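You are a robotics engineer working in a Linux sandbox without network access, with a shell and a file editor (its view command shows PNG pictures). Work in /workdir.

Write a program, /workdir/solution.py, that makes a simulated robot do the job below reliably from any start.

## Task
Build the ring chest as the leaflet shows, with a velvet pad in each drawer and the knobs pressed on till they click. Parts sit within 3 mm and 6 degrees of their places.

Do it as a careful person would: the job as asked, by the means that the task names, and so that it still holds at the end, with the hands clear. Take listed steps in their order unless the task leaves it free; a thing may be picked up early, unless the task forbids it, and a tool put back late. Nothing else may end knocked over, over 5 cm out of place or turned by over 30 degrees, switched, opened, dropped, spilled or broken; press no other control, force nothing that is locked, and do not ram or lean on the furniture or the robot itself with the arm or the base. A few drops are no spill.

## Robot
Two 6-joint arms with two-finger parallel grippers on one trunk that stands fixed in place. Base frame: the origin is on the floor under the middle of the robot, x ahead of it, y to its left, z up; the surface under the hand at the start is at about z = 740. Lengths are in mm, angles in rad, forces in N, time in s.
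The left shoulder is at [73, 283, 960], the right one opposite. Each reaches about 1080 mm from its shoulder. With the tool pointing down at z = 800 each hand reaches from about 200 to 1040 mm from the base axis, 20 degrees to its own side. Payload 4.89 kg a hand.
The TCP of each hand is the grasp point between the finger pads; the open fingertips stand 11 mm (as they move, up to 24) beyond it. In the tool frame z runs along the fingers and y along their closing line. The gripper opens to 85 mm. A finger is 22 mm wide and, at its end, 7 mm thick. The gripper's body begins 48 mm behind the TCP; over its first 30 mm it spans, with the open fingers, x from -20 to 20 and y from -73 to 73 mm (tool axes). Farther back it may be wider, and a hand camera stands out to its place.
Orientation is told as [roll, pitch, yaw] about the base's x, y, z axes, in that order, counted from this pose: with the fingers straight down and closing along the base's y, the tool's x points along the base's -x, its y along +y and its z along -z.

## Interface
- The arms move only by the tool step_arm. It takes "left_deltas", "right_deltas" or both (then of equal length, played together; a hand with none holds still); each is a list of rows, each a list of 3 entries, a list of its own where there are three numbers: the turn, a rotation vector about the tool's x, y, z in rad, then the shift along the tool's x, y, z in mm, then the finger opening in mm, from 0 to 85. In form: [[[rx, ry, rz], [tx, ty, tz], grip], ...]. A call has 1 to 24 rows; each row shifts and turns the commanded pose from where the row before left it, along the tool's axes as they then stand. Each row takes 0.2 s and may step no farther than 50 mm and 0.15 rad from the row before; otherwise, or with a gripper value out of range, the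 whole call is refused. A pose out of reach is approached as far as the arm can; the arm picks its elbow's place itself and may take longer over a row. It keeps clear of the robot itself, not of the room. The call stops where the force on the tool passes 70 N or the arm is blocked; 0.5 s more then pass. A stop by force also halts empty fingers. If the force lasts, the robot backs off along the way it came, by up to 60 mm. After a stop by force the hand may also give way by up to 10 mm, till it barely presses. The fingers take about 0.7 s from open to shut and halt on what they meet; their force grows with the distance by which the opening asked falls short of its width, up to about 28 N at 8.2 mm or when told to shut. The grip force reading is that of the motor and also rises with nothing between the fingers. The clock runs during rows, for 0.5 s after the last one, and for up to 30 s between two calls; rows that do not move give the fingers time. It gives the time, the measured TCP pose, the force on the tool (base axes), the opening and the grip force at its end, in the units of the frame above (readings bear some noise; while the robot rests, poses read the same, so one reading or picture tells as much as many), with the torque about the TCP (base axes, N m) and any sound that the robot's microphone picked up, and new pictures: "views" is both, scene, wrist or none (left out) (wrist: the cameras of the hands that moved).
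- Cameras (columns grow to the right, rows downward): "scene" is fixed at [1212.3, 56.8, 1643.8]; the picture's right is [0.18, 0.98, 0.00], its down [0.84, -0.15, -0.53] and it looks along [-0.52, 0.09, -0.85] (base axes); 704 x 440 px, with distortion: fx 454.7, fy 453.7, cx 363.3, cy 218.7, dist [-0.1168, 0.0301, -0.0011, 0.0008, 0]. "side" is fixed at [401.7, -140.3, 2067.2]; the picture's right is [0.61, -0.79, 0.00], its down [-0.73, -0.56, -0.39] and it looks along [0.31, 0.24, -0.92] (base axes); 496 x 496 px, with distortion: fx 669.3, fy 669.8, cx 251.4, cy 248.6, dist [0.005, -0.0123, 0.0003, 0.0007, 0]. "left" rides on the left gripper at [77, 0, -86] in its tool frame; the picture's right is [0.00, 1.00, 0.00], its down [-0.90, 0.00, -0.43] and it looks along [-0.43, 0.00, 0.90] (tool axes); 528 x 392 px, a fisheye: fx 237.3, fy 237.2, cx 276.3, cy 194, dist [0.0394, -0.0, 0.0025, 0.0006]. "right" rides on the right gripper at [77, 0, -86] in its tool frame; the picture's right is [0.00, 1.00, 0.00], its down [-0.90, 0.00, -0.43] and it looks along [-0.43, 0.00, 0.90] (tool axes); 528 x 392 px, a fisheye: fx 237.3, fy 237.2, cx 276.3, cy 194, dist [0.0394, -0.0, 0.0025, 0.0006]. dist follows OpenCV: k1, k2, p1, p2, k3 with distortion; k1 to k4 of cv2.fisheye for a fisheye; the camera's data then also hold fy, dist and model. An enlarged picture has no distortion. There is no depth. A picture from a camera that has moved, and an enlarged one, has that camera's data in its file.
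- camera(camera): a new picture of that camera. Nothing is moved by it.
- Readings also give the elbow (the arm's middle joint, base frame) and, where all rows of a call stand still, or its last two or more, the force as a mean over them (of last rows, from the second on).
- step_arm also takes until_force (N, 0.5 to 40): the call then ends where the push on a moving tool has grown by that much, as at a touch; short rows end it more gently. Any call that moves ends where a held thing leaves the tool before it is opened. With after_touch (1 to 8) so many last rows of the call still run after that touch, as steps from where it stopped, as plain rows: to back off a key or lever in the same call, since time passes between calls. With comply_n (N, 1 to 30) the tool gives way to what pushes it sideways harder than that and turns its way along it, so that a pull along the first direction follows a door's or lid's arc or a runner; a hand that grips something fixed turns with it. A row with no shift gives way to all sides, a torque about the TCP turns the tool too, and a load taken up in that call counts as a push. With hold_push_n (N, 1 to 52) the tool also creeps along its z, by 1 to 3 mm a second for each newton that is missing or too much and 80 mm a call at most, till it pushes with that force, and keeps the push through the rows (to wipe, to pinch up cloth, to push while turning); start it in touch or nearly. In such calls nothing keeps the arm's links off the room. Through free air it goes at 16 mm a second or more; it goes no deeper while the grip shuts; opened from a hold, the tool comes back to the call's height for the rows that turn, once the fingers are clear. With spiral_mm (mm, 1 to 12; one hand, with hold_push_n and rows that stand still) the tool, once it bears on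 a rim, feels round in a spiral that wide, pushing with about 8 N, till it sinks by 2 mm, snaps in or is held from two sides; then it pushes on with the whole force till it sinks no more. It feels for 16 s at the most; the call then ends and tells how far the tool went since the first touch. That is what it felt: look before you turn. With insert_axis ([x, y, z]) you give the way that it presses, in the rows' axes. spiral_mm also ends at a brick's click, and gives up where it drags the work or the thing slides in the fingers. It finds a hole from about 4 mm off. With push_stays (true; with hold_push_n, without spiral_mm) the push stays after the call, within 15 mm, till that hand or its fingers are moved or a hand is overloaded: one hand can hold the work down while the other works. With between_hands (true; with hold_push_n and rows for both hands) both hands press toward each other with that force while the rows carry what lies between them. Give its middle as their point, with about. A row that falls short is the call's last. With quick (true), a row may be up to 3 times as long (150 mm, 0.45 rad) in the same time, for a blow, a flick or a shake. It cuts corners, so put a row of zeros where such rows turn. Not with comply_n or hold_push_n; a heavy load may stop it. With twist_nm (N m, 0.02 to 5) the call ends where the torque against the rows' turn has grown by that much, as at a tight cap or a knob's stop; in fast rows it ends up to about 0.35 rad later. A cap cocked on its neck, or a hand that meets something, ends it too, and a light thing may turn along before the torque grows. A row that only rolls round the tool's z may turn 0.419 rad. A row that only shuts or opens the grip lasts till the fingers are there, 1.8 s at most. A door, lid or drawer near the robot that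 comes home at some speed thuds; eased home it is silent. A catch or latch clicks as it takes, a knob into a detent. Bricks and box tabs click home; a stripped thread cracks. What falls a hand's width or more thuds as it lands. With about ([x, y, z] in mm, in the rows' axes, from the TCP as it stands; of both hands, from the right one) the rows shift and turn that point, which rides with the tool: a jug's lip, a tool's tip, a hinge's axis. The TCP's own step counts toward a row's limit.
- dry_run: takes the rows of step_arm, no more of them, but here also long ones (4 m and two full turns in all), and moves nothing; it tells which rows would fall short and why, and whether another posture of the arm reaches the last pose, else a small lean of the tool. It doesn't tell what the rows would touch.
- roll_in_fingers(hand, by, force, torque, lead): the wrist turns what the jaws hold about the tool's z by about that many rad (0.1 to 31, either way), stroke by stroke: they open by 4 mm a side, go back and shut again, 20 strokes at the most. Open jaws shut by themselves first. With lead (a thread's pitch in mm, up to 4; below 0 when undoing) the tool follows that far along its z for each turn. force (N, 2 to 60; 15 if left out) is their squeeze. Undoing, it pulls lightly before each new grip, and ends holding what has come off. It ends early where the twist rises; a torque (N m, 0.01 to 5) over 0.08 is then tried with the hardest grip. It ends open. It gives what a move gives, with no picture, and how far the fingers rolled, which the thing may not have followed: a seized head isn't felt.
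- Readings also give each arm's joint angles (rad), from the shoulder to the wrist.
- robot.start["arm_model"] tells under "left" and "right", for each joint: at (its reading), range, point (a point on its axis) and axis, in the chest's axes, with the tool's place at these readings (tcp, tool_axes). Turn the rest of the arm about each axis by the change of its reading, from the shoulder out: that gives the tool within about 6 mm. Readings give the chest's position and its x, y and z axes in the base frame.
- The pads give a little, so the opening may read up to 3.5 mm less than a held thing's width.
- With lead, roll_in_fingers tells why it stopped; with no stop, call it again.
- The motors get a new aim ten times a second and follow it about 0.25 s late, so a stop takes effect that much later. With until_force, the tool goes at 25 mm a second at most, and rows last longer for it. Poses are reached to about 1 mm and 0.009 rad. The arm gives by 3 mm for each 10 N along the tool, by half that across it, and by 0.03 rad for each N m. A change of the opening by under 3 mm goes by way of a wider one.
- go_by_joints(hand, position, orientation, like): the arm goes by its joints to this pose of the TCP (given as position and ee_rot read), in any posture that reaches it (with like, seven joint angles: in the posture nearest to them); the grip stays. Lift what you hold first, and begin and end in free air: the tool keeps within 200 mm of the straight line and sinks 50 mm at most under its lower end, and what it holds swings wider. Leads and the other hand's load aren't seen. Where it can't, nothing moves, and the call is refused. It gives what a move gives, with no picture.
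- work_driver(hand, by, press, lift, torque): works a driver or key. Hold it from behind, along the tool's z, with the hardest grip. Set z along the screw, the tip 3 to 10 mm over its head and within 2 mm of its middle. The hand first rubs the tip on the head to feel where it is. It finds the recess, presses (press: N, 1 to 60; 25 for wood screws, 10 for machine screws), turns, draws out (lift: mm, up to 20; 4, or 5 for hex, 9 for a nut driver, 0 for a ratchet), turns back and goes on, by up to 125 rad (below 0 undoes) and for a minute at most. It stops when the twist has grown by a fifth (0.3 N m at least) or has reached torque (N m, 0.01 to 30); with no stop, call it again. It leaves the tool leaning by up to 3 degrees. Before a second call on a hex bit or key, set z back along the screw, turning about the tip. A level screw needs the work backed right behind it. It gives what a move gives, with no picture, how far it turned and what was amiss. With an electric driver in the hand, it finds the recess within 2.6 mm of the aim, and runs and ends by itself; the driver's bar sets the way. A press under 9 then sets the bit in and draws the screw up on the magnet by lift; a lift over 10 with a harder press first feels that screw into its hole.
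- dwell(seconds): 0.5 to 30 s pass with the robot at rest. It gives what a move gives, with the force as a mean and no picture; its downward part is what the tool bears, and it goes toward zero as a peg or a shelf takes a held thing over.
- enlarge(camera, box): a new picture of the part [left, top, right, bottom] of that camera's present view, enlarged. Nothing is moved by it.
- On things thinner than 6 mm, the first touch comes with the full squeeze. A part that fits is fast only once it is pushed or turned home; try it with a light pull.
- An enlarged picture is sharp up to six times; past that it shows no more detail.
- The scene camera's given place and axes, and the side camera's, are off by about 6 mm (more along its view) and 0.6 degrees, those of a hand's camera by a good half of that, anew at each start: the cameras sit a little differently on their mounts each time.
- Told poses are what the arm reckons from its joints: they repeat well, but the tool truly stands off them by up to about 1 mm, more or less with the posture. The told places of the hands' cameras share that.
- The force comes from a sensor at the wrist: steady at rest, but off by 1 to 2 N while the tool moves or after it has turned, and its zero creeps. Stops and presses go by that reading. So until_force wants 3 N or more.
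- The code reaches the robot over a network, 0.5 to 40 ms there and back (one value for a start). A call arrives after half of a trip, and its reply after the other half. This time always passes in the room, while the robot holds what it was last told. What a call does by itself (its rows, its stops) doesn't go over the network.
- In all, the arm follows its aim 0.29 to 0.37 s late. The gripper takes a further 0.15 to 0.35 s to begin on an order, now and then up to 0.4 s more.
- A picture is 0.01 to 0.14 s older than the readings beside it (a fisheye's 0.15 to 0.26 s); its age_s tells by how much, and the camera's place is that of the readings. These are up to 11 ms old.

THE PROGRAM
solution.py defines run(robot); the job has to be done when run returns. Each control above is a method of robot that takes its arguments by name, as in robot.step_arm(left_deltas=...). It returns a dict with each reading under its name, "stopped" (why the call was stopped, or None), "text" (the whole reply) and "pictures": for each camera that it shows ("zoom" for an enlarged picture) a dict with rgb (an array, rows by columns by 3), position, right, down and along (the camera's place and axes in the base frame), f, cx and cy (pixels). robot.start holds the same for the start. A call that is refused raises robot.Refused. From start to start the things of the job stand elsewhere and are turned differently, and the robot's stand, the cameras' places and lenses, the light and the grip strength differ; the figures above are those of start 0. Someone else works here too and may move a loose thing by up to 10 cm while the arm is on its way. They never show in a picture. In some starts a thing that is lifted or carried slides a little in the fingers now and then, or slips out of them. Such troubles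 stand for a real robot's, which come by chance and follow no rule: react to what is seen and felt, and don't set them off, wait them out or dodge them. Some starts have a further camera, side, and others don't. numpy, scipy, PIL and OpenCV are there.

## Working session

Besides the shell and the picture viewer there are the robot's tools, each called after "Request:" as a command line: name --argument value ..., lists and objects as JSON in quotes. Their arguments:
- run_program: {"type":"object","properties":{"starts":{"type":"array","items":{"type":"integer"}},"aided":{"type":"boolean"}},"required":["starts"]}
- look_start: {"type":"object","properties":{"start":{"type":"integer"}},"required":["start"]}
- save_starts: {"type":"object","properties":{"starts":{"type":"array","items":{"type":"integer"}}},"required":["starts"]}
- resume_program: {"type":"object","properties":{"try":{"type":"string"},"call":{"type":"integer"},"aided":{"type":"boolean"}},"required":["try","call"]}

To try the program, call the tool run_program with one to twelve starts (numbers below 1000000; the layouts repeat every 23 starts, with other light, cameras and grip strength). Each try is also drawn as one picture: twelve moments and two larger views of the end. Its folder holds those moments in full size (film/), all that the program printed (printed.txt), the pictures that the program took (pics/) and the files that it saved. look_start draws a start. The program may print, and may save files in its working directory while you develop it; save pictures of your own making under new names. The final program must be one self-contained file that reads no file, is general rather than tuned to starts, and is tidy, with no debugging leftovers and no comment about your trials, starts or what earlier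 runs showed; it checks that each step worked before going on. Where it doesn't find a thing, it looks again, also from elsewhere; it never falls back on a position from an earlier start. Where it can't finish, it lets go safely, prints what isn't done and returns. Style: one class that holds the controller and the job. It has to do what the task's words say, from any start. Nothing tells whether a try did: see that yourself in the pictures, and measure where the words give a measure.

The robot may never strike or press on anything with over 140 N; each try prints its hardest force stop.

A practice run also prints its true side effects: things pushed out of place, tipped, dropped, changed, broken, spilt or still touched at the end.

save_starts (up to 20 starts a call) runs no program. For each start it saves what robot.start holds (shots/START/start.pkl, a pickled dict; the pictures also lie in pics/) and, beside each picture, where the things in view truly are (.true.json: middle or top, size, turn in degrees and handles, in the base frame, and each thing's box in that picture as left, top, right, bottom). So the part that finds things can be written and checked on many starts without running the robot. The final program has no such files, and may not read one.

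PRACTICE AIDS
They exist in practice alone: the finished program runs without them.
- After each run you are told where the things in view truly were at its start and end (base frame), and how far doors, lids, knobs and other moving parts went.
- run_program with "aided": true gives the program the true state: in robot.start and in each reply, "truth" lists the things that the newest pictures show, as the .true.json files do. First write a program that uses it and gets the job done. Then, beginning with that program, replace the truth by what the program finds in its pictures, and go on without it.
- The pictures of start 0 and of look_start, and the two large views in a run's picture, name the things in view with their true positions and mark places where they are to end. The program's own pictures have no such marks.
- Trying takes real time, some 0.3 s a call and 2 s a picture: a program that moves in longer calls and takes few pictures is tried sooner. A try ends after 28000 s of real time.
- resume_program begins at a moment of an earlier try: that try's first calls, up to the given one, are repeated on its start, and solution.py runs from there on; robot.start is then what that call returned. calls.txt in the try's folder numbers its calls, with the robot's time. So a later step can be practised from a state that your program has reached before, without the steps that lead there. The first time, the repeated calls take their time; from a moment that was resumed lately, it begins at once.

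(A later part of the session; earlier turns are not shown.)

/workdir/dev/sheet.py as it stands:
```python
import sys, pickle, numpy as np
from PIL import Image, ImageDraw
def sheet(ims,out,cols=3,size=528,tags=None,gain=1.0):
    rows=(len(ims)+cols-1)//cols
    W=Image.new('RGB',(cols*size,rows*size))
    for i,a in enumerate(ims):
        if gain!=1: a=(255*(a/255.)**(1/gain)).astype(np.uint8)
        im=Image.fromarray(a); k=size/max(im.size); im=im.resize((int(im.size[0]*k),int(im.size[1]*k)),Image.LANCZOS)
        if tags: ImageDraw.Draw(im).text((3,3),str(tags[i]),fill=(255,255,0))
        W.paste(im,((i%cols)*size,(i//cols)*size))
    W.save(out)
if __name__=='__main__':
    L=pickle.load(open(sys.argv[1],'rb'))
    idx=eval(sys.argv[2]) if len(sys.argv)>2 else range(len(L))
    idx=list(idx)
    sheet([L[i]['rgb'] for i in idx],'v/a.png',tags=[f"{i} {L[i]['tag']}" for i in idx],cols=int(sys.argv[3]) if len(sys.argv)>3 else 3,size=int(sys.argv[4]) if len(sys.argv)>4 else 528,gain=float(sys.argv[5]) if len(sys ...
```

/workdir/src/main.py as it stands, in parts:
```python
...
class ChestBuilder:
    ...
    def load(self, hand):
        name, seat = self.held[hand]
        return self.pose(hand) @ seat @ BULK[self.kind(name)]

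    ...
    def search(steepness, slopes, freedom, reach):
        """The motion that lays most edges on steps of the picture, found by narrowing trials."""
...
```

View /workdir/runs/019_start8/film.png

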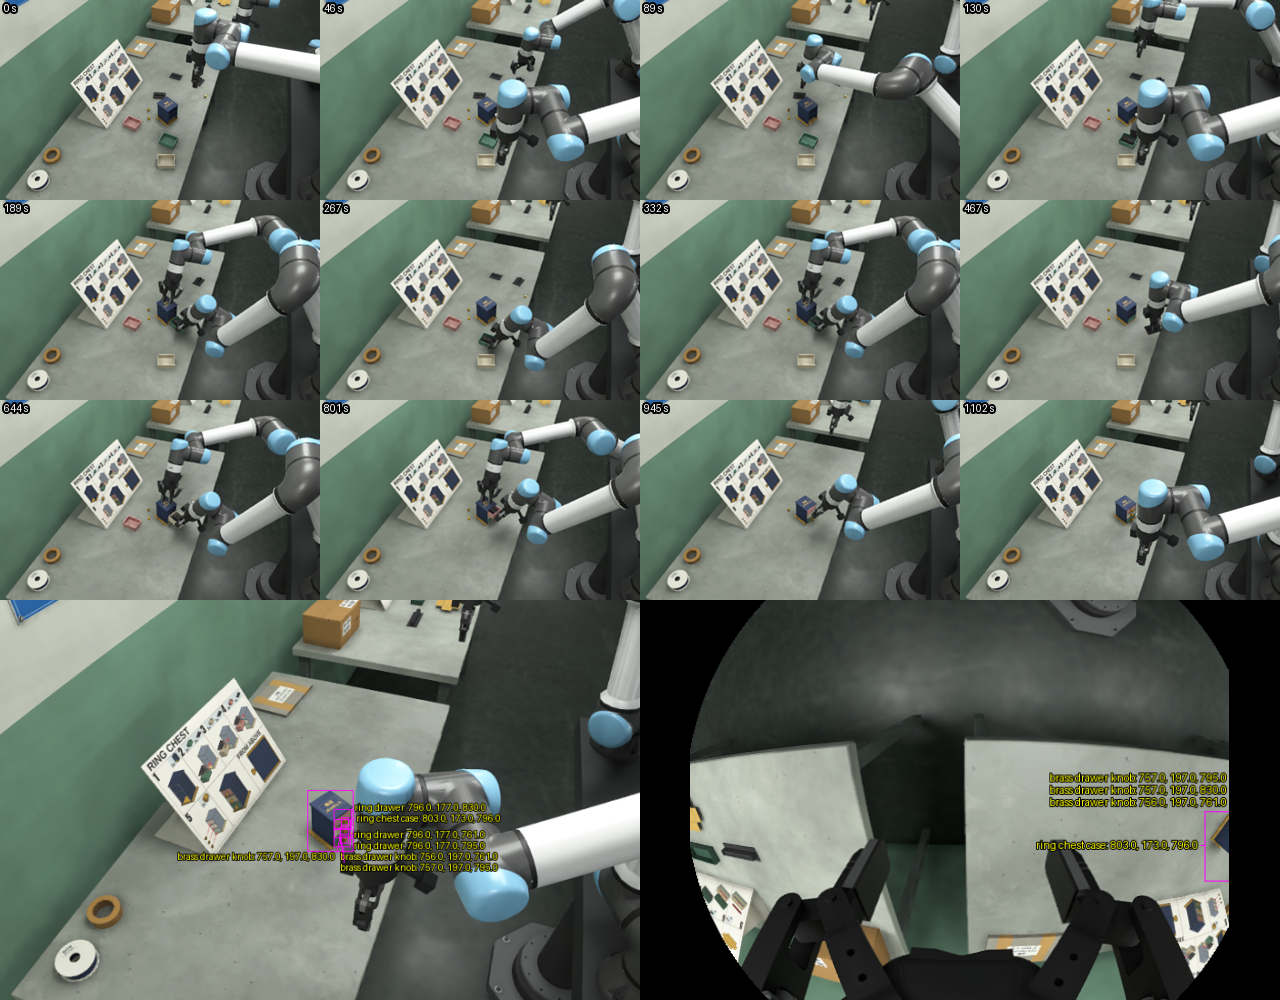

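```bash
cd /workdir && grep -v "^ *$" runs/019_start2/printed.txt | sed -n '/#68 /,/#119 /p' | cut -c1-230; echo; for s in 0 1 3; do grep -A4 "pick .* case" runs/019_start$s/printed.txt | cut -c1-200 | head -30; done
```

```text
#68 t=136.6 survey [21, 24] case(926,216,-7) green(817,279,4) cream(706,296,31) pink(949,379,-25) pad0(725,-234,57) pad1(865,7,46) knob0(935,-174,-1) knob1(792,15,-1) knob2(779,136,-1) min 0.66 {'green'}
#68 t=136.6 ===== the green drawer in the case 180
#68 t=136.6 pick left case [925.59 216.34 847.98  -7.06   0.    -0.  ]
#71 t=149.2   fit18 case [25] match 1.00 d [ 4.28  0.37 -1.36] [-0.   -0.   -0.16]
#73 t=152.8    touch left short [-0.11  0.31  0.19] F [-0.1, -0.3, 0.4] False 
Trouble: the fingers closed to 69 mm on the case
#86 t=175.9 survey [26, 29] case(925,216,-9) green(816,279,4) cream(706,296,31) pink(949,378,-25) pad0(724,-234,57) pad1(864,7,46) knob0(934,-174,-1) knob1(792,15,-1) knob2(779,136,2) min 0.64 {'green'}
#86 t=175.9 ===== the green drawer in the case 224
#86 t=175.9 pick left case [925.3  215.99 847.4   -9.2    0.     0.  ]
#89 t=187.6   fit20 case [30] match 0.57 d [ 4.04 -0.59 -1.11] [-0.   -0.    1.85]
#91 t=190.7    touch left short [-0.01  0.14 14.24] F [1.3, 1.0, 2.0] True 
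Trouble: a move was stopped: stopped in row 6 (left hand): the force on the tool changed by as much as was asked; the commanded pose now lies on the row's line, as far along as the tool got
#101 t=209.7 survey [31, 34] case(900,140,-8) green(816,279,4) cream(706,296,31) pink(950,378,-25) pad0(864,7,46) pad1(724,-234,57) knob0(935,-174,1) knob1(778,136,3) knob2(792,15,-1) min 0.79 {'green'}
#101 t=209.7 ===== the green drawer in the case 267
#101 t=209.7 pick left case [900.46 140.21 848.67  -8.17   0.     0.  ]
#104 t=219.7   fit22 case [35] match 0.67 d [ 0.94 -1.15 -0.97] [ 0.   -0.   -0.02]
#106 t=223.3    touch left short [-0.09 -0.25  0.1 ] F [-0.7, 0.2, -0.5] False 
Trouble: the fingers closed to 69 mm on the case
#119 t=246.8 survey [36, 39] case(900,139,-9) green(816,279,4) cream(706,296,31) pink(948,379,-25) pad0(864,7,46) pad1(724,-234,57) knob0(792,15,-0) knob1(935,-173,-0) knob2(778,135,0) min 0.80 {'green'}

#64 t=129.2 pick left case [855.13 200.13 848.96  -6.7   -0.    -0.  ]
#67 t=139.3   fit17 case [24] match 0.97 d [ 0.77 -0.4  -0.5 ] [ 0.   -0.    0.08]
#69 t=142.9    touch left short [0.25 0.08 0.34] F [0.4, -0.5, 0.2] False 
#71 t=146.6     lifted, width 72.0
#71 t=146.6 put left [780.   160.   740.26 -30.    -0.     0.  ]
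#79 t=163.3 pick left case [891.34 157.   849.9   20.16  15.    -0.  ]
#82 t=174.1   fit19 case [26] match 1.00 d [ 0.44 -0.08  0.04] [ 0.   0.  -0.1]
#84 t=177.7    touch left short [ 0.11 -0.02 -0.05] F [0.0, 0.0, -0.3] False 
#86 t=181.4     lifted, width 71.2
#86 t=181.4 put left [900.   40.  741.2 -45.   -0.    0. ]
#80 t=159.1 pick left case [ 800.61  232.84  849.22 -131.98   -0.     -0.  ]
#83 t=170.0   fit20 case [29] match 1.00 d [0.07 0.68 0.12] [0.   0.   0.22]
#85 t=173.5    touch left short [-0.73 -0.33  0.23] F [0.2, -0.2, 0.6] False 
Trouble: the fingers closed to 70 mm on the case
#98 t=198.1 survey [30, 33] case(801,233,-132) green(699,354,-18) cream(733,448,-3) pink(848,399,-23) pad0(793,-159,-6) pad1(952,-63,1) knob0(697,-121,1) knob1(893,192,1) knob2(683,19,-2) min 0.84 {'g
--
#98 t=198.1 pick left case [ 800.51  232.63  848.53 -131.99    0.      0.  ]
#101 t=209.1   fit22 case [34] match 0.70 d [-0.01 -0.56  0.07] [0.   0.   0.14]
#103 t=212.6    touch left short [ 0.77 -0.25 -0.63] F [-0.1, 0.4, -0.5] False 
#105 t=216.4     lifted, width 70.1
#105 t=216.4 put left [800.   180.   739.83 -30.    -0.     0.  ]
--
#326 t=661.3 pick left case [818.57 172.88 848.9  -30.7   -0.    -0.  ]
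#329 t=671.1   fit82 case [86] match 0.69 d [0.4  0.42 0.04] [ 0.   -0.   -0.36]
#331 t=674.6    touch left short [-0.52  0.22 -0.9 ] F [-0.2, 0.0, -0.4] False 
Trouble: the fingers closed to 70 mm on the case
#344 t=697.5 survey [87, 90] case(819,173,-31) green(699,354,-18) cream(733,448,-3) pink(848,399,-23) pad0(793,-159,-6) pad1(955,-64,1) knob0(683,19,-2) knob1(892,192,0) knob2(697,-121,1) min 0.85 {'g
--
#344 t=697.5 pick left case [819.18 173.37 848.84 -30.84  -0.     0.  ]
#347 t=707.5   fit84 case [91] match 0.65 d [0.07 0.57 0.15] [ 0.   -0.   -0.51]
#349 t=711.0    touch left short [ 0.05  0.24 -0.1 ] F [-0.8, 0.1, -0.3] False 
Trouble: the fingers closed to 70 mm on the case
#362 t=734.4 survey [92, 95] case(819,174,-31) green(699,354,-18) cream(734,448,-3) pink(848,399,-23) pad0(793,-159,-6) pad1(952,-64,1) knob0(892,192,0) knob1(697,-121,0) knob2(683,18,-2) min 0.84 {'g
--
#362 t=734.4 pick left case [818.88 173.98 848.83 -30.87   0.    -0.  ]
#365 t=744.3   fit86 case [96] match 0.64 d [ 0.35 -0.87  0.17] [ 0.    0.   -0.61]
#367 t=747.8    touch left short [-0.05  0.38  0.17] F [-0.1, 0.2, -0.2] False 
#369 t=751.4     lifted, width 70.1
#369 t=751.4 put left [800.   180.   740.13 -30.    -0.     0.  ]
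```

```bash
cd /workdir && grep -v "^ *$" runs/019_start8/printed.txt | sed -n '/#64 t/,/#191 /p' | cut -c1-170
```

```text
#64 t=132.3 survey [20, 23] case(791,179,-27) green(734,328,-6) cream(705,441,21) pink(942,289,-7) pad0(850,-167,-5) pad1(703,-166,78) knob0(633,-46,2) knob1(903,163,0) k
#64 t=132.3 ===== the green drawer in the case 174
#66 t=138.4   fit17 case [24] match 0.99 d [-0.21  0.78  0.08] [-0.12 -0.07  0.25]
#66 t=138.4 pick left green [706.88 330.18 765.39  -5.52  25.    -0.  ]
#69 t=143.9   fit18 green [25] match 0.90 d [-2.06  0.92  0.09] [ 0.  -0.  -0.4]
#71 t=147.5    touch left short [ 0.53 -0.23 -0.03] F [-0.1, -0.2, 0.7] False 
#73 t=150.4     lifted, width 58.1
#76 t=161.1    touch right short [ 1.64 -1.14  4.16] F [0.7, 0.1, 1.3] True [-0.6, 0.1, 1.3]
#78 t=164.8   fit19 drawer [26] match 0.71 d [-0.04  0.17 -0.57] [-0.17  0.02  0.15]
#78 t=164.8   fit20 case [26] match 1.00 d [-0.14  0.29  0.21] [-0. -0.  0.]
#84 t=182.6   settled 6 [-0.39  0.71  0.63] [-0.26 -0.    0.41]
#85 t=182.6   fit21 drawer [27] match 0.74 d [ 0.01 -0.01  0.05] [-0.14  0.04  0.05]
#86 t=184.3    touch left short [-34.29  -0.33  16.52] F [1.1, -0.1, -0.1] True [2.7, -2.7, 11.0]
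#88 t=186.2   fit22 drawer [28] match 0.72 d [ 0.05 -0.    0.  ] [ 0.06 -0.15  0.  ]
#88 t=186.2   fit23 case [28] match 0.77 d [-0.13  0.21  1.43] [ 0.   -0.   -0.02]
#92 t=197.4   settled 4 [ 0.6  -0.23 -0.09] [0.12 0.   0.3 ]
#93 t=197.4   fit24 drawer [29] match 0.72 d [-0.05  0.02  0.03] [-0.05  0.07  0.05]
#94 t=199.1    touch left short [-36.09   0.3   17.39] F [0.3, -0.1, -0.5] True [4.0, -1.4, 10.9]
#96 t=200.9   fit25 drawer [30] match 0.71 d [ 0.04  0.01 -0.01] [ 0.15 -0.12 -0.02]
#96 t=200.9   fit26 case [30] match 0.78 d [ 0.22 -0.45  1.59] [ 0.    0.   -0.02]
#97 t=204.3   settled 1 [-0.01 -0.09  0.24] [-0.04  0.02 -0.17]
#98 t=204.3   fit27 drawer [31] match 0.73 d [-0.07  0.01  0.04] [-0.06  0.08  0.03]
#99 t=206.1    touch left short [-33.41  -0.75  15.53] F [0.6, -0.8, -0.8] True [4.3, -1.6, 10.9]
#101 t=208.0   fit28 drawer [32] match 0.66 d [-0.03 -0.05 -0.04] [-0.06 -0.05  0.  ]
#101 t=208.0   fit29 case [32] match 0.78 d [ 0.09 -0.17  2.02] [-0.  0.  0.]
#107 t=225.8   settled 6 [-0.24 -0.04 -0.09] [-0.16  0.04 -0.03]
#108 t=225.8   fit30 drawer [33] match 0.72 d [0.04 0.05 0.03] [-0.02  0.03  0.04]
#109 t=227.7    touch left short [-31.47   0.28  14.85] F [0.0, 0.1, -0.4] True [5.3, -1.6, 12.5]
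#111 t=229.5   fit31 drawer [34] match 0.73 d [ 0.04  0.   -0.02] [ 0.15 -0.08 -0.02]
#111 t=229.5   fit32 case [34] match 0.77 d [ 0.13 -0.26  2.17] [-0. -0.  0.]
#114 t=238.7   settled 3 [-0.17  0.2   0.06] [-0.03 -0.18  0.28]
#115 t=238.7   fit33 drawer [35] match 0.74 d [-0.03  0.02  0.03] [-0.06  0.06  0.04]
#116 t=240.6    touch left short [-31.39  -0.05  13.96] F [-0.5, 0.0, -0.4] True [5.0, -2.0, 12.2]
#118 t=242.5   fit34 drawer [36] match 0.70 d [-0.02 -0.02 -0.  ] [-0.09 -0.13 -0.01]
#118 t=242.5   fit35 case [36] match 0.52 d [-0.03  0.08  0.14] [-0.    0.   -0.01]
#120 t=248.7   settled 2 [-0.03  0.22 -0.15] [0.03 0.1  0.3 ]
#121 t=248.7   fit36 drawer [37] match 0.72 d [-0.01  0.05  0.05] [0.11 0.06 0.04]
#122 t=250.7    touch left short [-30.89   0.13  14.9 ] F [0.5, 0.2, -0.6] True [4.9, -1.6, 12.3]
Trouble: the green drawer meets something on its way in
   #124 t=253.9 step_arm STOP stopped in row 5 (right hand): the held thing left the tool; the commanded pose is now the measured one
#126 t=261.5 put left [731.89 328.69 740.6   -5.92   0.    -0.  ]
#128 t=267.3    touch left short [0.66 0.03 0.6 ] F [0.4, 0.4, 2.8] False 
#140 t=288.3 survey [38, 41] case(798,176,-26) green(734,327,-6) cream(705,441,21) pink(942,289,-7) pad0(850,-167,-5) pad1(703,-166,78) knob0(903,163,0) knob1(633,-46,2) 
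#140 t=288.3 ===== the green drawer in the case 441
#142 t=294.2   fit38 case [42] match 0.98 d [-0.19  0.57  0.14] [-0.13 -0.17  0.19]
#142 t=294.2 pick left green [706.78 330.2  765.38  -6.04  25.     0.  ]
#145 t=299.5   fit39 green [43] match 0.89 d [-1.99  1.24  0.11] [-0.   -0.   -0.19]
#147 t=303.1    touch left short [-0.03 -0.14 -0.01] F [-0.3, -0.1, -0.5] False 
#149 t=306.0     lifted, width 58.1
#152 t=316.7    touch right short [1.23 0.31 4.28] F [0.3, 0.3, 1.6] True [-0.4, -0.1, 0.1]
#154 t=320.4   fit40 drawer [44] match 0.73 d [ 0.35  0.25 -1.56] [-0.21  1.95  0.37]
#154 t=320.4   fit41 case [44] match 1.00 d [-0.09  0.2   0.36] [-0. -0.  0.]
#160 t=338.0   settled 6 [-0.44  0.24  0.16] [ 0.02 -0.1  -0.  ]
#161 t=338.0   fit42 drawer [45] match 0.72 d [-0.1   0.    0.04] [-0.07  0.07  0.04]
#162 t=339.6    touch left short [-36.71  -0.84  19.22] F [0.9, -0.1, -0.3] True [-0.3, -0.1, 10.9]
#164 t=341.2   fit43 drawer [46] match 0.73 d [ 0.01 -0.04 -0.05] [-0.02 -0.04 -0.  ]
#164 t=341.2   fit44 case [46] match 1.00 d [-0.04  0.09  0.23] [-0.  0.  0.]
#170 t=359.0   settled 6 [-0.05 -0.07  0.14] [ 0.08  0.05 -0.29]
#171 t=359.0   fit45 drawer [47] match 0.76 d [-0.06  0.05  0.06] [-0.01  0.04  0.05]
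#172 t=362.8    touch left short [-0.09 -0.69  0.77] F [-0.5, 0.0, -1.0] False [-0.7, -0.2, 11.3]
#176 t=372.4    touch left short [-2.06 -0.25  1.43] F [-0.3, -0.7, 0.1] True [0.8, -0.3, 11.1]
#179 t=375.7   fit46 case [48] match 0.96 d [ 1.82 -0.43 -0.57] [-0.08 -0.1  -0.18]
#179 t=375.7   fit47 green [48] match 0.69 d [0.   0.57 0.42] [-0.    0.03  0.19]
#179 t=375.7   proud -0.6
#191 t=402.9 survey [49, 52] case(799,176,-26) cream(705,441,21) pink(942,289,-7) pad0(850,-167,-5) pad1(703,-166,78) knob0(903,162,-0) knob1(633,-46,3) knob2(880,223,-0)
```

```bash
cd /workdir && cat > dev/ins.py <<'E'
import re,sys,glob
for d in sorted(sum([glob.glob('runs/'+a) for a in sys.argv[1:]],[])):
    L=open(d+'/printed.txt').read().split('\n'); print('--',d); on=False
    for l in L:
        if '=====' in l:
            on='drawer in the case' in l; col=l.split()[4]; case=dr=st=None
        if not on: continue
        f=lambda s:' '.join('%5.2f'%float(x) for x in re.findall(r'-?\d+\.\d*',s))
        m=re.search(r'(fit\d+) case \[\d+\] match (\S+) d (.*)',l)
        if m: case=m[1]+' '+m[2]+' '+f(m[3].split(']')[0])
        m=re.search(r'(fit\d+) drawer \[\d+\] match (\S+) d (.*)',l)
        if m: dr=m[1]+' '+m[2]
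        m=re.search(r'settled (\d+) (.*)',l)
        if m: st=m[1]+' '+f(m[2])
        m=re.search(r'touch \w+ short \[(.*?)\] F (\[.*?\]) (\w+)',l)
        if m and st:
            s=[float(x) for x in m[1].split()]; print(col[:2],case,'|',dr,'|',st,'|','FAIL %.0f'%(47-sum(x*x for x in s)**.5) if m[3]=='True' else 'ok'); st=None
E
python3 dev/ins.py '019*'
```

```text
-- runs/019_start0
gr fit21 1.00 -0.14  0.25  0.14 | fit22 0.78 | 1 -0.51  0.17 -0.01  0.02  0.09 -0.05 | FAIL 5
gr fit24 1.00 -0.07  0.13  0.26 | fit25 0.76 | 2 -0.12  0.20  0.18 -0.09 -0.15 -0.09 | ok
cr fit41 0.86 -0.28  0.52 -0.42 | fit42 0.79 | 4  0.10  0.07 -0.15 -0.19  0.03 -0.07 | ok
pi fit57 0.97 -0.10 -0.05 -0.90 | fit58 0.78 | 1 -0.80 -0.12  0.25 -0.09 -0.10  0.16 | ok
-- runs/019_start1
gr fit23 1.00  0.23 -0.21  0.08 | fit24 0.76 | 6 -0.03 -0.10  0.37 -0.23  0.04 -0.02 | FAIL 4
gr fit26 0.74 -1.54  1.54  1.32 | fit27 0.74 | 3 -0.71 -0.17 -0.18  0.14 -0.07 -0.01 | FAIL 10
gr fit29 0.80 -0.53  0.53  1.47 | fit30 0.76 | 2 -0.03  0.03 -0.19 -0.21  0.04  0.28 | FAIL 11
gr fit32 0.84 -0.16  0.16  1.50 | fit33 0.76 | 1 -0.42 -0.05 -0.17 -0.03 -0.08 -0.19 | FAIL 12
gr fit35 0.50 -0.06  0.13 -0.55 | fit36 0.76 | 5  0.12 -0.26 -0.15  0.01  0.00 -0.13 | FAIL 12
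gr fit38 0.68  0.22 -0.16  1.74 | fit39 0.75 | 1 -0.50 -0.02  0.28  0.04 -0.08  0.08 | FAIL 12
gr fit44 1.00  0.20 -0.16  0.13 | fit45 0.77 | 1 -0.03 -0.10  0.26  0.04  0.07 -0.02 | ok
cr fit66 0.97  0.25 -0.19 -0.27 | fit67 0.77 | 3  0.00 -0.21 -0.07 -0.03  0.04 -0.08 | ok
pi fit81 0.94 -0.19  0.31 -0.84 | fit82 0.77 | 6 -0.02 -0.82 -0.05 -0.07 -0.08 -0.17 | ok
-- runs/019_start10
gr fit20 0.97 -1.15  0.43  0.43 | fit21 0.79 | 6  0.05  0.22  0.05  0.11 -0.03  0.03 | ok
cr fit35 1.00  0.76 -0.22 -0.32 | fit36 0.76 | 3  0.07 -0.24 -0.07 -0.07 -0.07  0.09 | FAIL 30
cr fit38 1.00  0.08 -0.02 -0.21 | fit39 0.77 | 1 -0.04  0.19 -0.04 -0.05 -0.14 -0.03 | ok
pi fit54 0.88 -0.34  0.21 -0.67 | fit55 0.75 | 3  0.22 -0.20 -0.17 -0.13  0.16  0.27 | ok
-- runs/019_start2
-- runs/019_start3
gr fit26 0.79 -0.14  0.16  0.34 | fit27 0.75 | 6 -0.28  0.18  0.22  0.32  0.23  0.45 | FAIL 8
gr fit29 0.74  0.63 -1.06  1.23 | fit30 0.75 | 2  0.14 -0.10 -0.04  0.10  0.16 -0.01 | FAIL 8
gr fit32 0.72  0.16 -0.24  1.58 | fit33 0.74 | 6  0.16  0.05  0.17 -0.16  0.05 -0.06 | FAIL 9
gr fit35 0.73  0.06 -0.07  1.76 | fit36 0.75 | 2  0.01  0.07 -0.08 -0.09  0.03  0.12 | FAIL 10
gr fit43 0.77  0.09 -0.22  0.55 | fit44 0.73 | 4 -0.14  0.22  0.04 -0.01  0.11  0.35 | FAIL 9
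gr fit46 0.75  0.63 -0.96  1.01 | fit47 0.74 | 3 -0.12  0.02  0.18  0.00  0.12  0.18 | FAIL 7
gr fit49 0.75  0.19 -0.23  1.30 | fit50 0.75 | 6  0.51  0.15  0.57  0.12 -0.04 -0.17 | FAIL 8
gr fit52 0.74  0.38 -0.58  1.51 | fit53 0.75 | 3 -0.53 -0.00  0.21  0.09  0.28 -0.14 | FAIL 9
gr fit55 0.73 -0.02  0.06  1.37 | fit56 0.74 | 1 -0.11 -0.15  0.14 -0.26 -0.09  0.02 | FAIL 10
gr fit58 0.74  0.15 -0.22  1.65 | fit59 0.75 | 6 -0.26  0.23  0.53 -0.13 -0.04 -0.22 | FAIL 10
gr fit64 0.76  0.12 -0.28  0.47 | fit65 0.75 | 5 -0.13  0.09  0.19  0.13  0.20  0.20 | FAIL 4
gr fit67 0.74 -0.57  0.90  0.98 | fit68 0.76 | 2 -0.05  0.09  0.24  0.04  0.10 -0.30 | FAIL 7
gr fit70 0.77  1.44 -2.33  0.99 | fit71 0.76 | 6  0.06  0.26  0.09 -0.19 -0.23 -0.10 | FAIL 6
gr fit73 0.75  0.29 -0.39  1.16 | fit74 0.76 | 5  0.39 -0.08  0.06 -0.04  0.05 -0.12 | FAIL 8
gr fit76 0.54  0.02 -0.01 -0.90 | fit77 0.76 | 2  0.11 -0.11  0.08 -0.18  0.14  0.17 | FAIL 10
gr fit79 0.49 -1.12  1.73  1.89 | fit80 0.76 | 6  0.13  0.07  0.42 -0.12 -0.12 -0.12 | FAIL 12
gr fit90 0.77  0.00 -0.09  0.53 | fit91 0.74 | 2 -0.35 -0.20 -0.17  0.16  0.19  0.07 | FAIL 6
gr fit93 0.74  0.85 -1.49  0.67 | fit94 0.75 | 2 -0.35  0.18 -0.11  0.27  0.19  0.03 | FAIL 6
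gr fit96 0.73  0.19 -0.28  1.15 | fit97 0.74 | 4  0.17 -0.12  0.14  0.29 -0.06  0.05 | FAIL 7
gr fit99 0.75  0.17 -0.22  1.12 | fit100 0.74 | 3 -0.07 -0.15 -0.03  0.10 -0.06  0.04 | FAIL 9
gr fit102 0.76  0.25 -0.38  1.44 | fit103 0.75 | 6  0.51 -0.03 -0.03  0.03 -0.11 -0.03 | FAIL 9
gr fit105 0.51  0.19 -0.30 -0.60 | fit106 0.75 | 2 -0.20 -0.13 -0.18 -0.02  0.28  0.10 | FAIL 10
gr fit111 0.76  0.14 -0.32  0.23 | fit112 0.76 | 5  0.34  0.19  0.12 -0.22 -0.21  0.17 | FAIL 5
gr fit114 0.76 -0.28  0.50  0.75 | fit115 0.78 | 5 -0.11  0.20  0.16 -0.07 -0.11  0.05 | FAIL 6
gr fit122 0.80  0.37 -0.67  0.32 | fit123 0.76 | 6  0.18  0.01 -0.16  0.25  0.17  0.06 | FAIL 4
gr fit125 0.74 -0.63  1.04  0.78 | fit126 0.77 | 5  0.09 -0.03  0.29  0.21  0.14  0.03 | FAIL 7
gr fit128 0.74  1.29 -2.10  1.08 | fit129 0.77 | 1 -0.33  0.02  0.13 -0.23  0.09  0.03 | FAIL 6
gr fit131 0.75  0.12 -0.13  1.09 | fit132 0.76 | 5 -0.42  0.14 -0.24 -0.02 -0.05 -0.10 | FAIL 7
gr fit134 0.54  0.28 -0.42 -1.09 | fit135 0.78 | 2 -0.43 -0.05  0.05 -0.16 -0.05 -0.08 | FAIL 9
gr fit137 0.74 -0.00  0.05  1.68 | fit138 0.78 | 4 -0.17 -0.06 -0.13  0.11 -0.23 -0.09 | FAIL 10
-- runs/019_start8
gr fit20 1.00 -0.14  0.29  0.21 | fit21 0.74 | 6 -0.39  0.71  0.63 -0.26 -0.00  0.41 | FAIL 9
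gr fit23 0.77 -0.13  0.21  1.43 | fit24 0.72 | 4  0.60 -0.23 -0.09  0.12  0.00  0.30 | FAIL 7
gr fit26 0.78  0.22 -0.45  1.59 | fit27 0.73 | 1 -0.01 -0.09  0.24 -0.04  0.02 -0.17 | FAIL 10
gr fit29 0.78  0.09 -0.17  2.02 | fit30 0.72 | 6 -0.24 -0.04 -0.09 -0.16  0.04 -0.03 | FAIL 12
gr fit32 0.77  0.13 -0.26  2.17 | fit33 0.74 | 3 -0.17  0.20  0.06 -0.03 -0.18  0.28 | FAIL 13
gr fit35 0.52 -0.03  0.08  0.14 | fit36 0.72 | 2 -0.03  0.22 -0.15  0.03  0.10  0.30 | FAIL 13
gr fit41 1.00 -0.09  0.20  0.36 | fit42 0.72 | 6 -0.44  0.24  0.16  0.02 -0.10 -0.00 | FAIL 6
gr fit44 1.00 -0.04  0.09  0.23 | fit45 0.76 | 6 -0.05 -0.07  0.14  0.08  0.05 -0.29 | ok
cr fit68 0.99 -0.03  0.12 -0.18 | fit69 0.87 | 6  0.05  0.31  0.04  0.06 -0.08  0.17 | ok
pi fit83 0.83  0.07 -0.01 -0.79 | fit84 0.75 | 1 -0.60  0.04  0.17 -0.03 -0.05  0.03 | ok
```

```bash
cd /workdir && cat dev/show.py && python3 dev/rep.py '019_start3' 26 25 && cp v/a.png v/b.png && python3 dev/rep.py '019_start0' 21 20
```

```text
import sys; sys.path[:0]=['src','dev']
from surv import *
from sheet import sheet
COL=dict(case=(0,0,255),green=(0,200,0),cream=(255,255,150),pink=(255,120,160),pad=(120,0,120),knob=(255,160,0))
def classes(v):
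    im=np.full(v['rgb'].shape,200,np.uint8); im[v['solid']]=60
    for k,m in v['colours'].items(): im[m]=COL[k]
    return im
def draw(b,v,kind,pose,im=None,screens=(),up=1,col=(255,0,0)):
    if im is None: im=cv2.resize((255*(v['rgb']/255.)**.75).astype(np.uint8),None,fx=up,fy=up,interpolation=cv2.INTER_CUBIC)
    P=b.visible_edges(kind,pose,v,screens)[0]
    for u in ((b.project(v,P)+.5)*up-.5).round().astype(int): cv2.circle(im,tuple(map(int,u)),0 if up<2 else 2,col,-1)
    return im
if __name__=='__main__':
  ims=[]
  for a in sys.argv[1:]:
    run,s,idx=a.split(':'); b,views=load(int(s),run); b.interpret(views,dict(case=1,green=1,cream=1,pink=1,pad=3,knob=3))
    for i in idx:
        v=views[int(i)]; im=v['rgb'].copy()
        for n,p in b.parts.items(): draw(b,v,b.kind(n),p,im)
        ims+=[im,classes(v)]
  sheet(ims,'v/a.png',4,450)
```

View /workdir/v/b.png

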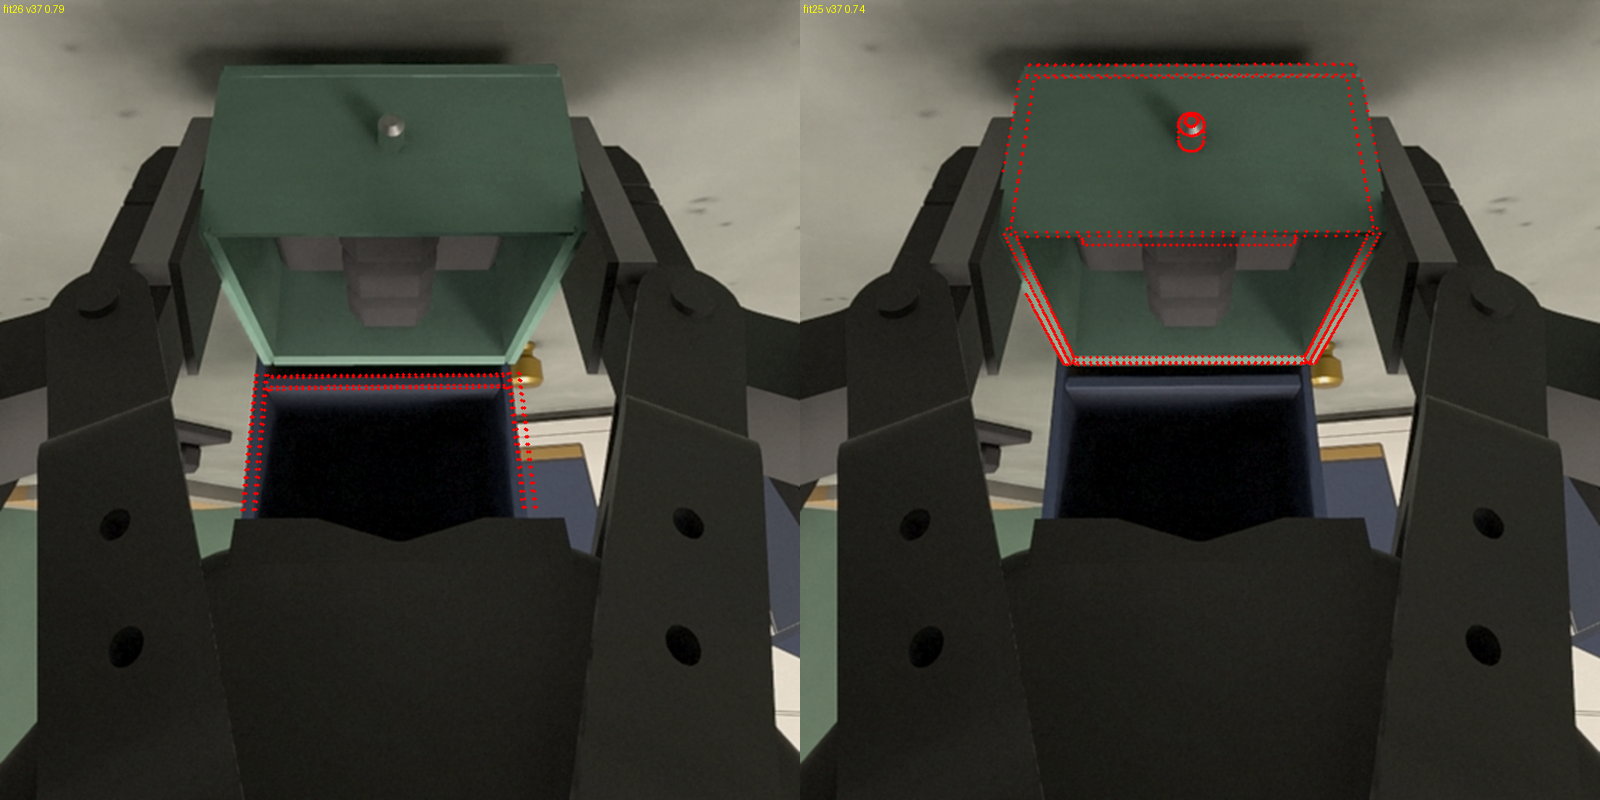

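```bash
cd /workdir && ls shots | tr '\n' ' '; python3 - <<'E'
import json,glob
for s in sorted(map(int,[d.split('/')[1] for d in glob.glob('shots/*')])):
    seen={}
    for f in glob.glob(f'shots/{s}/**/*.true.json',recursive=True):
        j=json.load(open(f)); T=j if isinstance(j,list) else j.get('things',j.get('truth'))
        for t in T:
            n=t.get('name') or t.get('what')
            if 'ring' in n or 'knob' in n: seen[n]=t.get('size') or t.get('size_mm')
    print(s,seen)
E
```

```text
0 1 10 11 12 13 14 15 16 17 18 19 2 20 21 22 3 4 5 6 7 8 9 0 {'ring chest case': [86.0, 87.0, 111.0], 'ring drawer': [58.0, 30.0, 84.0], 'velvet ring pad': [51.0, 71.0, 22.0], 'brass drawer knob': [15.0, 15.0, 16.0]}
1 {'ring chest case': [86.0, 87.0, 111.0], 'ring drawer': [58.0, 30.0, 84.0], 'velvet ring pad': [51.0, 71.0, 22.0], 'brass drawer knob': [15.0, 15.0, 16.0]}
2 {'ring chest case': [86.0, 87.0, 111.0], 'ring drawer': [58.0, 30.0, 84.0], 'velvet ring pad': [51.0, 71.0, 22.0], 'brass drawer knob': [15.0, 15.0, 16.0]}
3 {'ring chest case': [86.0, 87.0, 111.0], 'ring drawer': [58.0, 30.0, 84.0], 'velvet ring pad': [51.0, 71.0, 22.0], 'brass drawer knob': [15.0, 15.0, 16.0]}
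4 {'ring chest case': [86.0, 87.0, 111.0], 'ring drawer': [58.0, 30.0, 84.0], 'velvet ring pad': [51.0, 71.0, 22.0], 'brass drawer knob': [15.0, 15.0, 16.0]}
5 {'ring chest case': [86.0, 87.0, 111.0], 'ring drawer': [58.0, 30.0, 84.0], 'velvet ring pad': [51.0, 71.0, 22.0], 'brass drawer knob': [15.0, 15.0, 16.0]}
6 {'ring chest case': [86.0, 87.0, 111.0], 'ring drawer': [58.0, 30.0, 84.0], 'velvet ring pad': [51.0, 71.0, 22.0], 'brass drawer knob': [15.0, 15.0, 16.0]}
7 {'ring chest case': [86.0, 87.0, 111.0], 'ring drawer': [58.0, 30.0, 84.0], 'velvet ring pad': [51.0, 71.0, 22.0], 'brass drawer knob': [15.0, 15.0, 16.0]}
8 {'ring chest case': [86.0, 87.0, 111.0], 'ring drawer': [58.0, 30.0, 84.0], 'velvet ring pad': [51.0, 71.0, 22.0], 'brass drawer knob': [15.0, 15.0, 16.0]}
9 {'ring chest case': [86.0, 87.0, 111.0], 'ring drawer': [58.0, 30.0, 84.0], 'velvet ring pad': [51.0, 71.0, 22.0], 'brass drawer knob': [15.0, 15.0, 16.0]}
10 {'ring chest case': [86.0, 87.0, 111.0], 'ring drawer': [58.0, 30.0, 84.0], 'velvet ring pad': [51.0, 71.0, 22.0], 'brass drawer knob': [15.0, 15.0, 16.0]}
11 {'ring chest case': [86.0, 87.0, 111.0], 'ring drawer': [58.0, 30.0, 84.0], 'velvet ring pad': [51.0, 71.0, 22.0], 'brass drawer knob': [15.0, 15.0, 16.0]}
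12 {'ring chest case': [86.0, 87.0, 111.0], 'ring drawer': [58.0, 30.0, 84.0], 'velvet ring pad': [51.0, 71.0, 22.0], 'brass drawer knob': [15.0, 15.0, 16.0]}
13 {'ring chest case': [86.0, 87.0, 111.0], 'ring drawer': [58.0, 30.0, 84.0], 'velvet ring pad': [51.0, 71.0, 22.0], 'brass drawer knob': [15.0, 15.0, 16.0]}
14 {'ring chest case': [86.0, 87.0, 111.0], 'ring drawer': [58.0, 30.0, 84.0], 'velvet ring pad': [51.0, 71.0, 22.0], 'brass drawer knob': [15.0, 15.0, 16.0]}
15 {'ring chest case': [86.0, 87.0, 111.0], 'ring drawer': [58.0, 30.0, 84.0], 'velvet ring pad': [51.0, 71.0, 22.0], 'brass drawer knob': [15.0, 15.0, 16.0]}
16 {'ring chest case': [86.0, 87.0, 111.0], 'ring drawer': [58.0, 30.0, 84.0], 'velvet ring pad': [51.0, 71.0, 22.0], 'brass drawer knob': [15.0, 15.0, 16.0]}
17 {'ring chest case': [86.0, 87.0, 111.0], 'ring drawer': [58.0, 30.0, 84.0], 'velvet ring pad': [51.0, 71.0, 22.0], 'brass drawer knob': [15.0, 15.0, 16.0]}
18 {'ring chest case': [86.0, 87.0, 111.0], 'ring drawer': [58.0, 30.0, 84.0], 'velvet ring pad': [51.0, 71.0, 22.0], 'brass drawer knob': [15.0, 15.0, 16.0]}
19 {'ring chest case': [86.0, 87.0, 111.0], 'ring drawer': [58.0, 30.0, 84.0], 'velvet ring pad': [51.0, 71.0, 22.0], 'brass drawer knob': [15.0, 15.0, 16.0]}
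20 {'ring chest case': [86.0, 87.0, 111.0], 'ring drawer': [58.0, 30.0, 84.0], 'velvet ring pad': [51.0, 71.0, 22.0], 'brass drawer knob': [15.0, 15.0, 16.0]}
21 {'ring chest case': [86.0, 87.0, 111.0], 'ring drawer': [58.0, 30.0, 84.0], 'velvet ring pad': [51.0, 71.0, 22.0], 'brass drawer knob': [15.0, 15.0, 16.0]}
22 {'ring chest case': [86.0, 87.0, 111.0], 'ring drawer': [58.0, 30.0, 84.0], 'velvet ring pad': [51.0, 71.0, 22.0], 'brass drawer knob': [15.0, 15.0, 16.0]}
```

```bash
cd /workdir && grep -E "fit2[0-4] |survey|put|pick" runs/019_start3/printed.txt | head -24 | cut -c1-200; python3 dev/rep.py '019_start3' 22 23 && cp v/a.png v/b.png
```

```text
#10 t=16.5 survey [0, 3] case(805,234,-132) green(704,354,-18) cream(739,448,-3) pink(852,399,-23) pad0(796,-161,-5) pad1(766,66,43) pad2(954,-64,2) knob0(699,-124,1) knob1(893,189,0) knob2(688,19,-1)
#38 t=74.6 survey [12, 15] case(801,233,-132) green(699,354,-18) cream(734,448,-3) pink(848,399,-23) pad0(793,-159,-6) pad1(955,-64,1) pad2(761,66,43) knob0(893,193,-0) knob1(683,20,1) knob2(697,-121,
#38 t=74.6 pick left pad 2 [761.08  66.07 773.35  43.26   0.     0.  ]
#67 t=133.1 survey [20, 23] case(801,232,-132) green(699,354,-18) cream(734,448,-3) pink(848,400,-23) pad0(793,-159,-6) pad1(955,-63,1) knob0(683,19,-2) knob1(697,-121,1) knob2(893,192,0) min 0.87 {'g
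#80 t=159.1 survey [25, 28] case(801,233,-132) green(699,354,-18) cream(734,448,-3) pink(848,399,-23) pad0(793,-159,-6) pad1(955,-64,1) knob0(893,192,0) knob1(697,-122,0) knob2(683,19,-1) min 0.87 {'g
#80 t=159.1 pick left case [ 800.61  232.84  849.22 -131.98   -0.     -0.  ]
#83 t=170.0   fit20 case [29] match 1.00 d [0.07 0.68 0.12] [0.   0.   0.22]
#98 t=198.1 survey [30, 33] case(801,233,-132) green(699,354,-18) cream(733,448,-3) pink(848,399,-23) pad0(793,-159,-6) pad1(952,-63,1) knob0(697,-121,1) knob1(893,192,1) knob2(683,19,-2) min 0.84 {'g
#98 t=198.1 pick left case [ 800.51  232.63  848.53 -131.99    0.      0.  ]
#101 t=209.1   fit22 case [34] match 0.70 d [-0.01 -0.56  0.07] [0.   0.   0.14]
#105 t=216.4 put left [800.   180.   739.83 -30.    -0.     0.  ]
#111 t=228.4   fit23 case [35] match 0.69 d [-1.06  1.19  0.37] [ 0.13 -0.01  0.01]
#111 t=228.4 pick left green [673.02 362.28 765.28 -18.1   25.     0.  ]
#113 t=230.7   fit24 green [36] match 0.89 d [ 0.55 -0.45 -0.21] [0.   0.   0.02]
#156 t=319.0 put left [699.17 353.27 740.05 -18.08  -0.     0.  ]
#170 t=345.1 survey [46, 49] case(807,177,-31) green(699,354,-18) cream(734,448,-3) pink(848,397,-23) pad0(794,-159,-6) pad1(955,-64,1) knob0(697,-121,1) knob1(683,18,1) knob2(896,191,0) min 0.81 {'gr
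#172 t=351.3 pick left green [673.33 362.51 765.26 -18.21  25.     0.  ]
#232 t=472.6 put left [699.23 353.57 740.17 -18.15  -0.     0.  ]
#246 t=498.5 survey [64, 67] case(812,175,-32) green(700,354,-18) cream(734,448,-3) pink(848,397,-23) pad0(793,-160,-6) pad1(952,-64,1) knob0(697,-122,1) knob1(893,192,-0) knob2(683,19,-2) min 0.83 {'
#248 t=504.8 pick left green [673.76 362.38 765.29 -18.19  25.     0.  ]
#312 t=635.4 put left [699.79 353.53 740.13 -18.19  -0.     0.  ]
#326 t=661.3 survey [82, 85] case(819,173,-31) green(699,354,-18) cream(734,448,-3) pink(848,399,-23) pad0(793,-158,-6) pad1(955,-64,1) knob0(683,19,-1) knob1(697,-121,1) knob2(893,193,0) min 0.84 {'g
#326 t=661.3 pick left case [818.57 172.88 848.9  -30.7   -0.    -0.  ]
#344 t=697.5 survey [87, 90] case(819,173,-31) green(699,354,-18) cream(733,448,-3) pink(848,399,-23) pad0(793,-159,-6) pad1(955,-64,1) knob0(683,19,-2) knob1(892,192,0) knob2(697,-121,1) min 0.85 {'g
```

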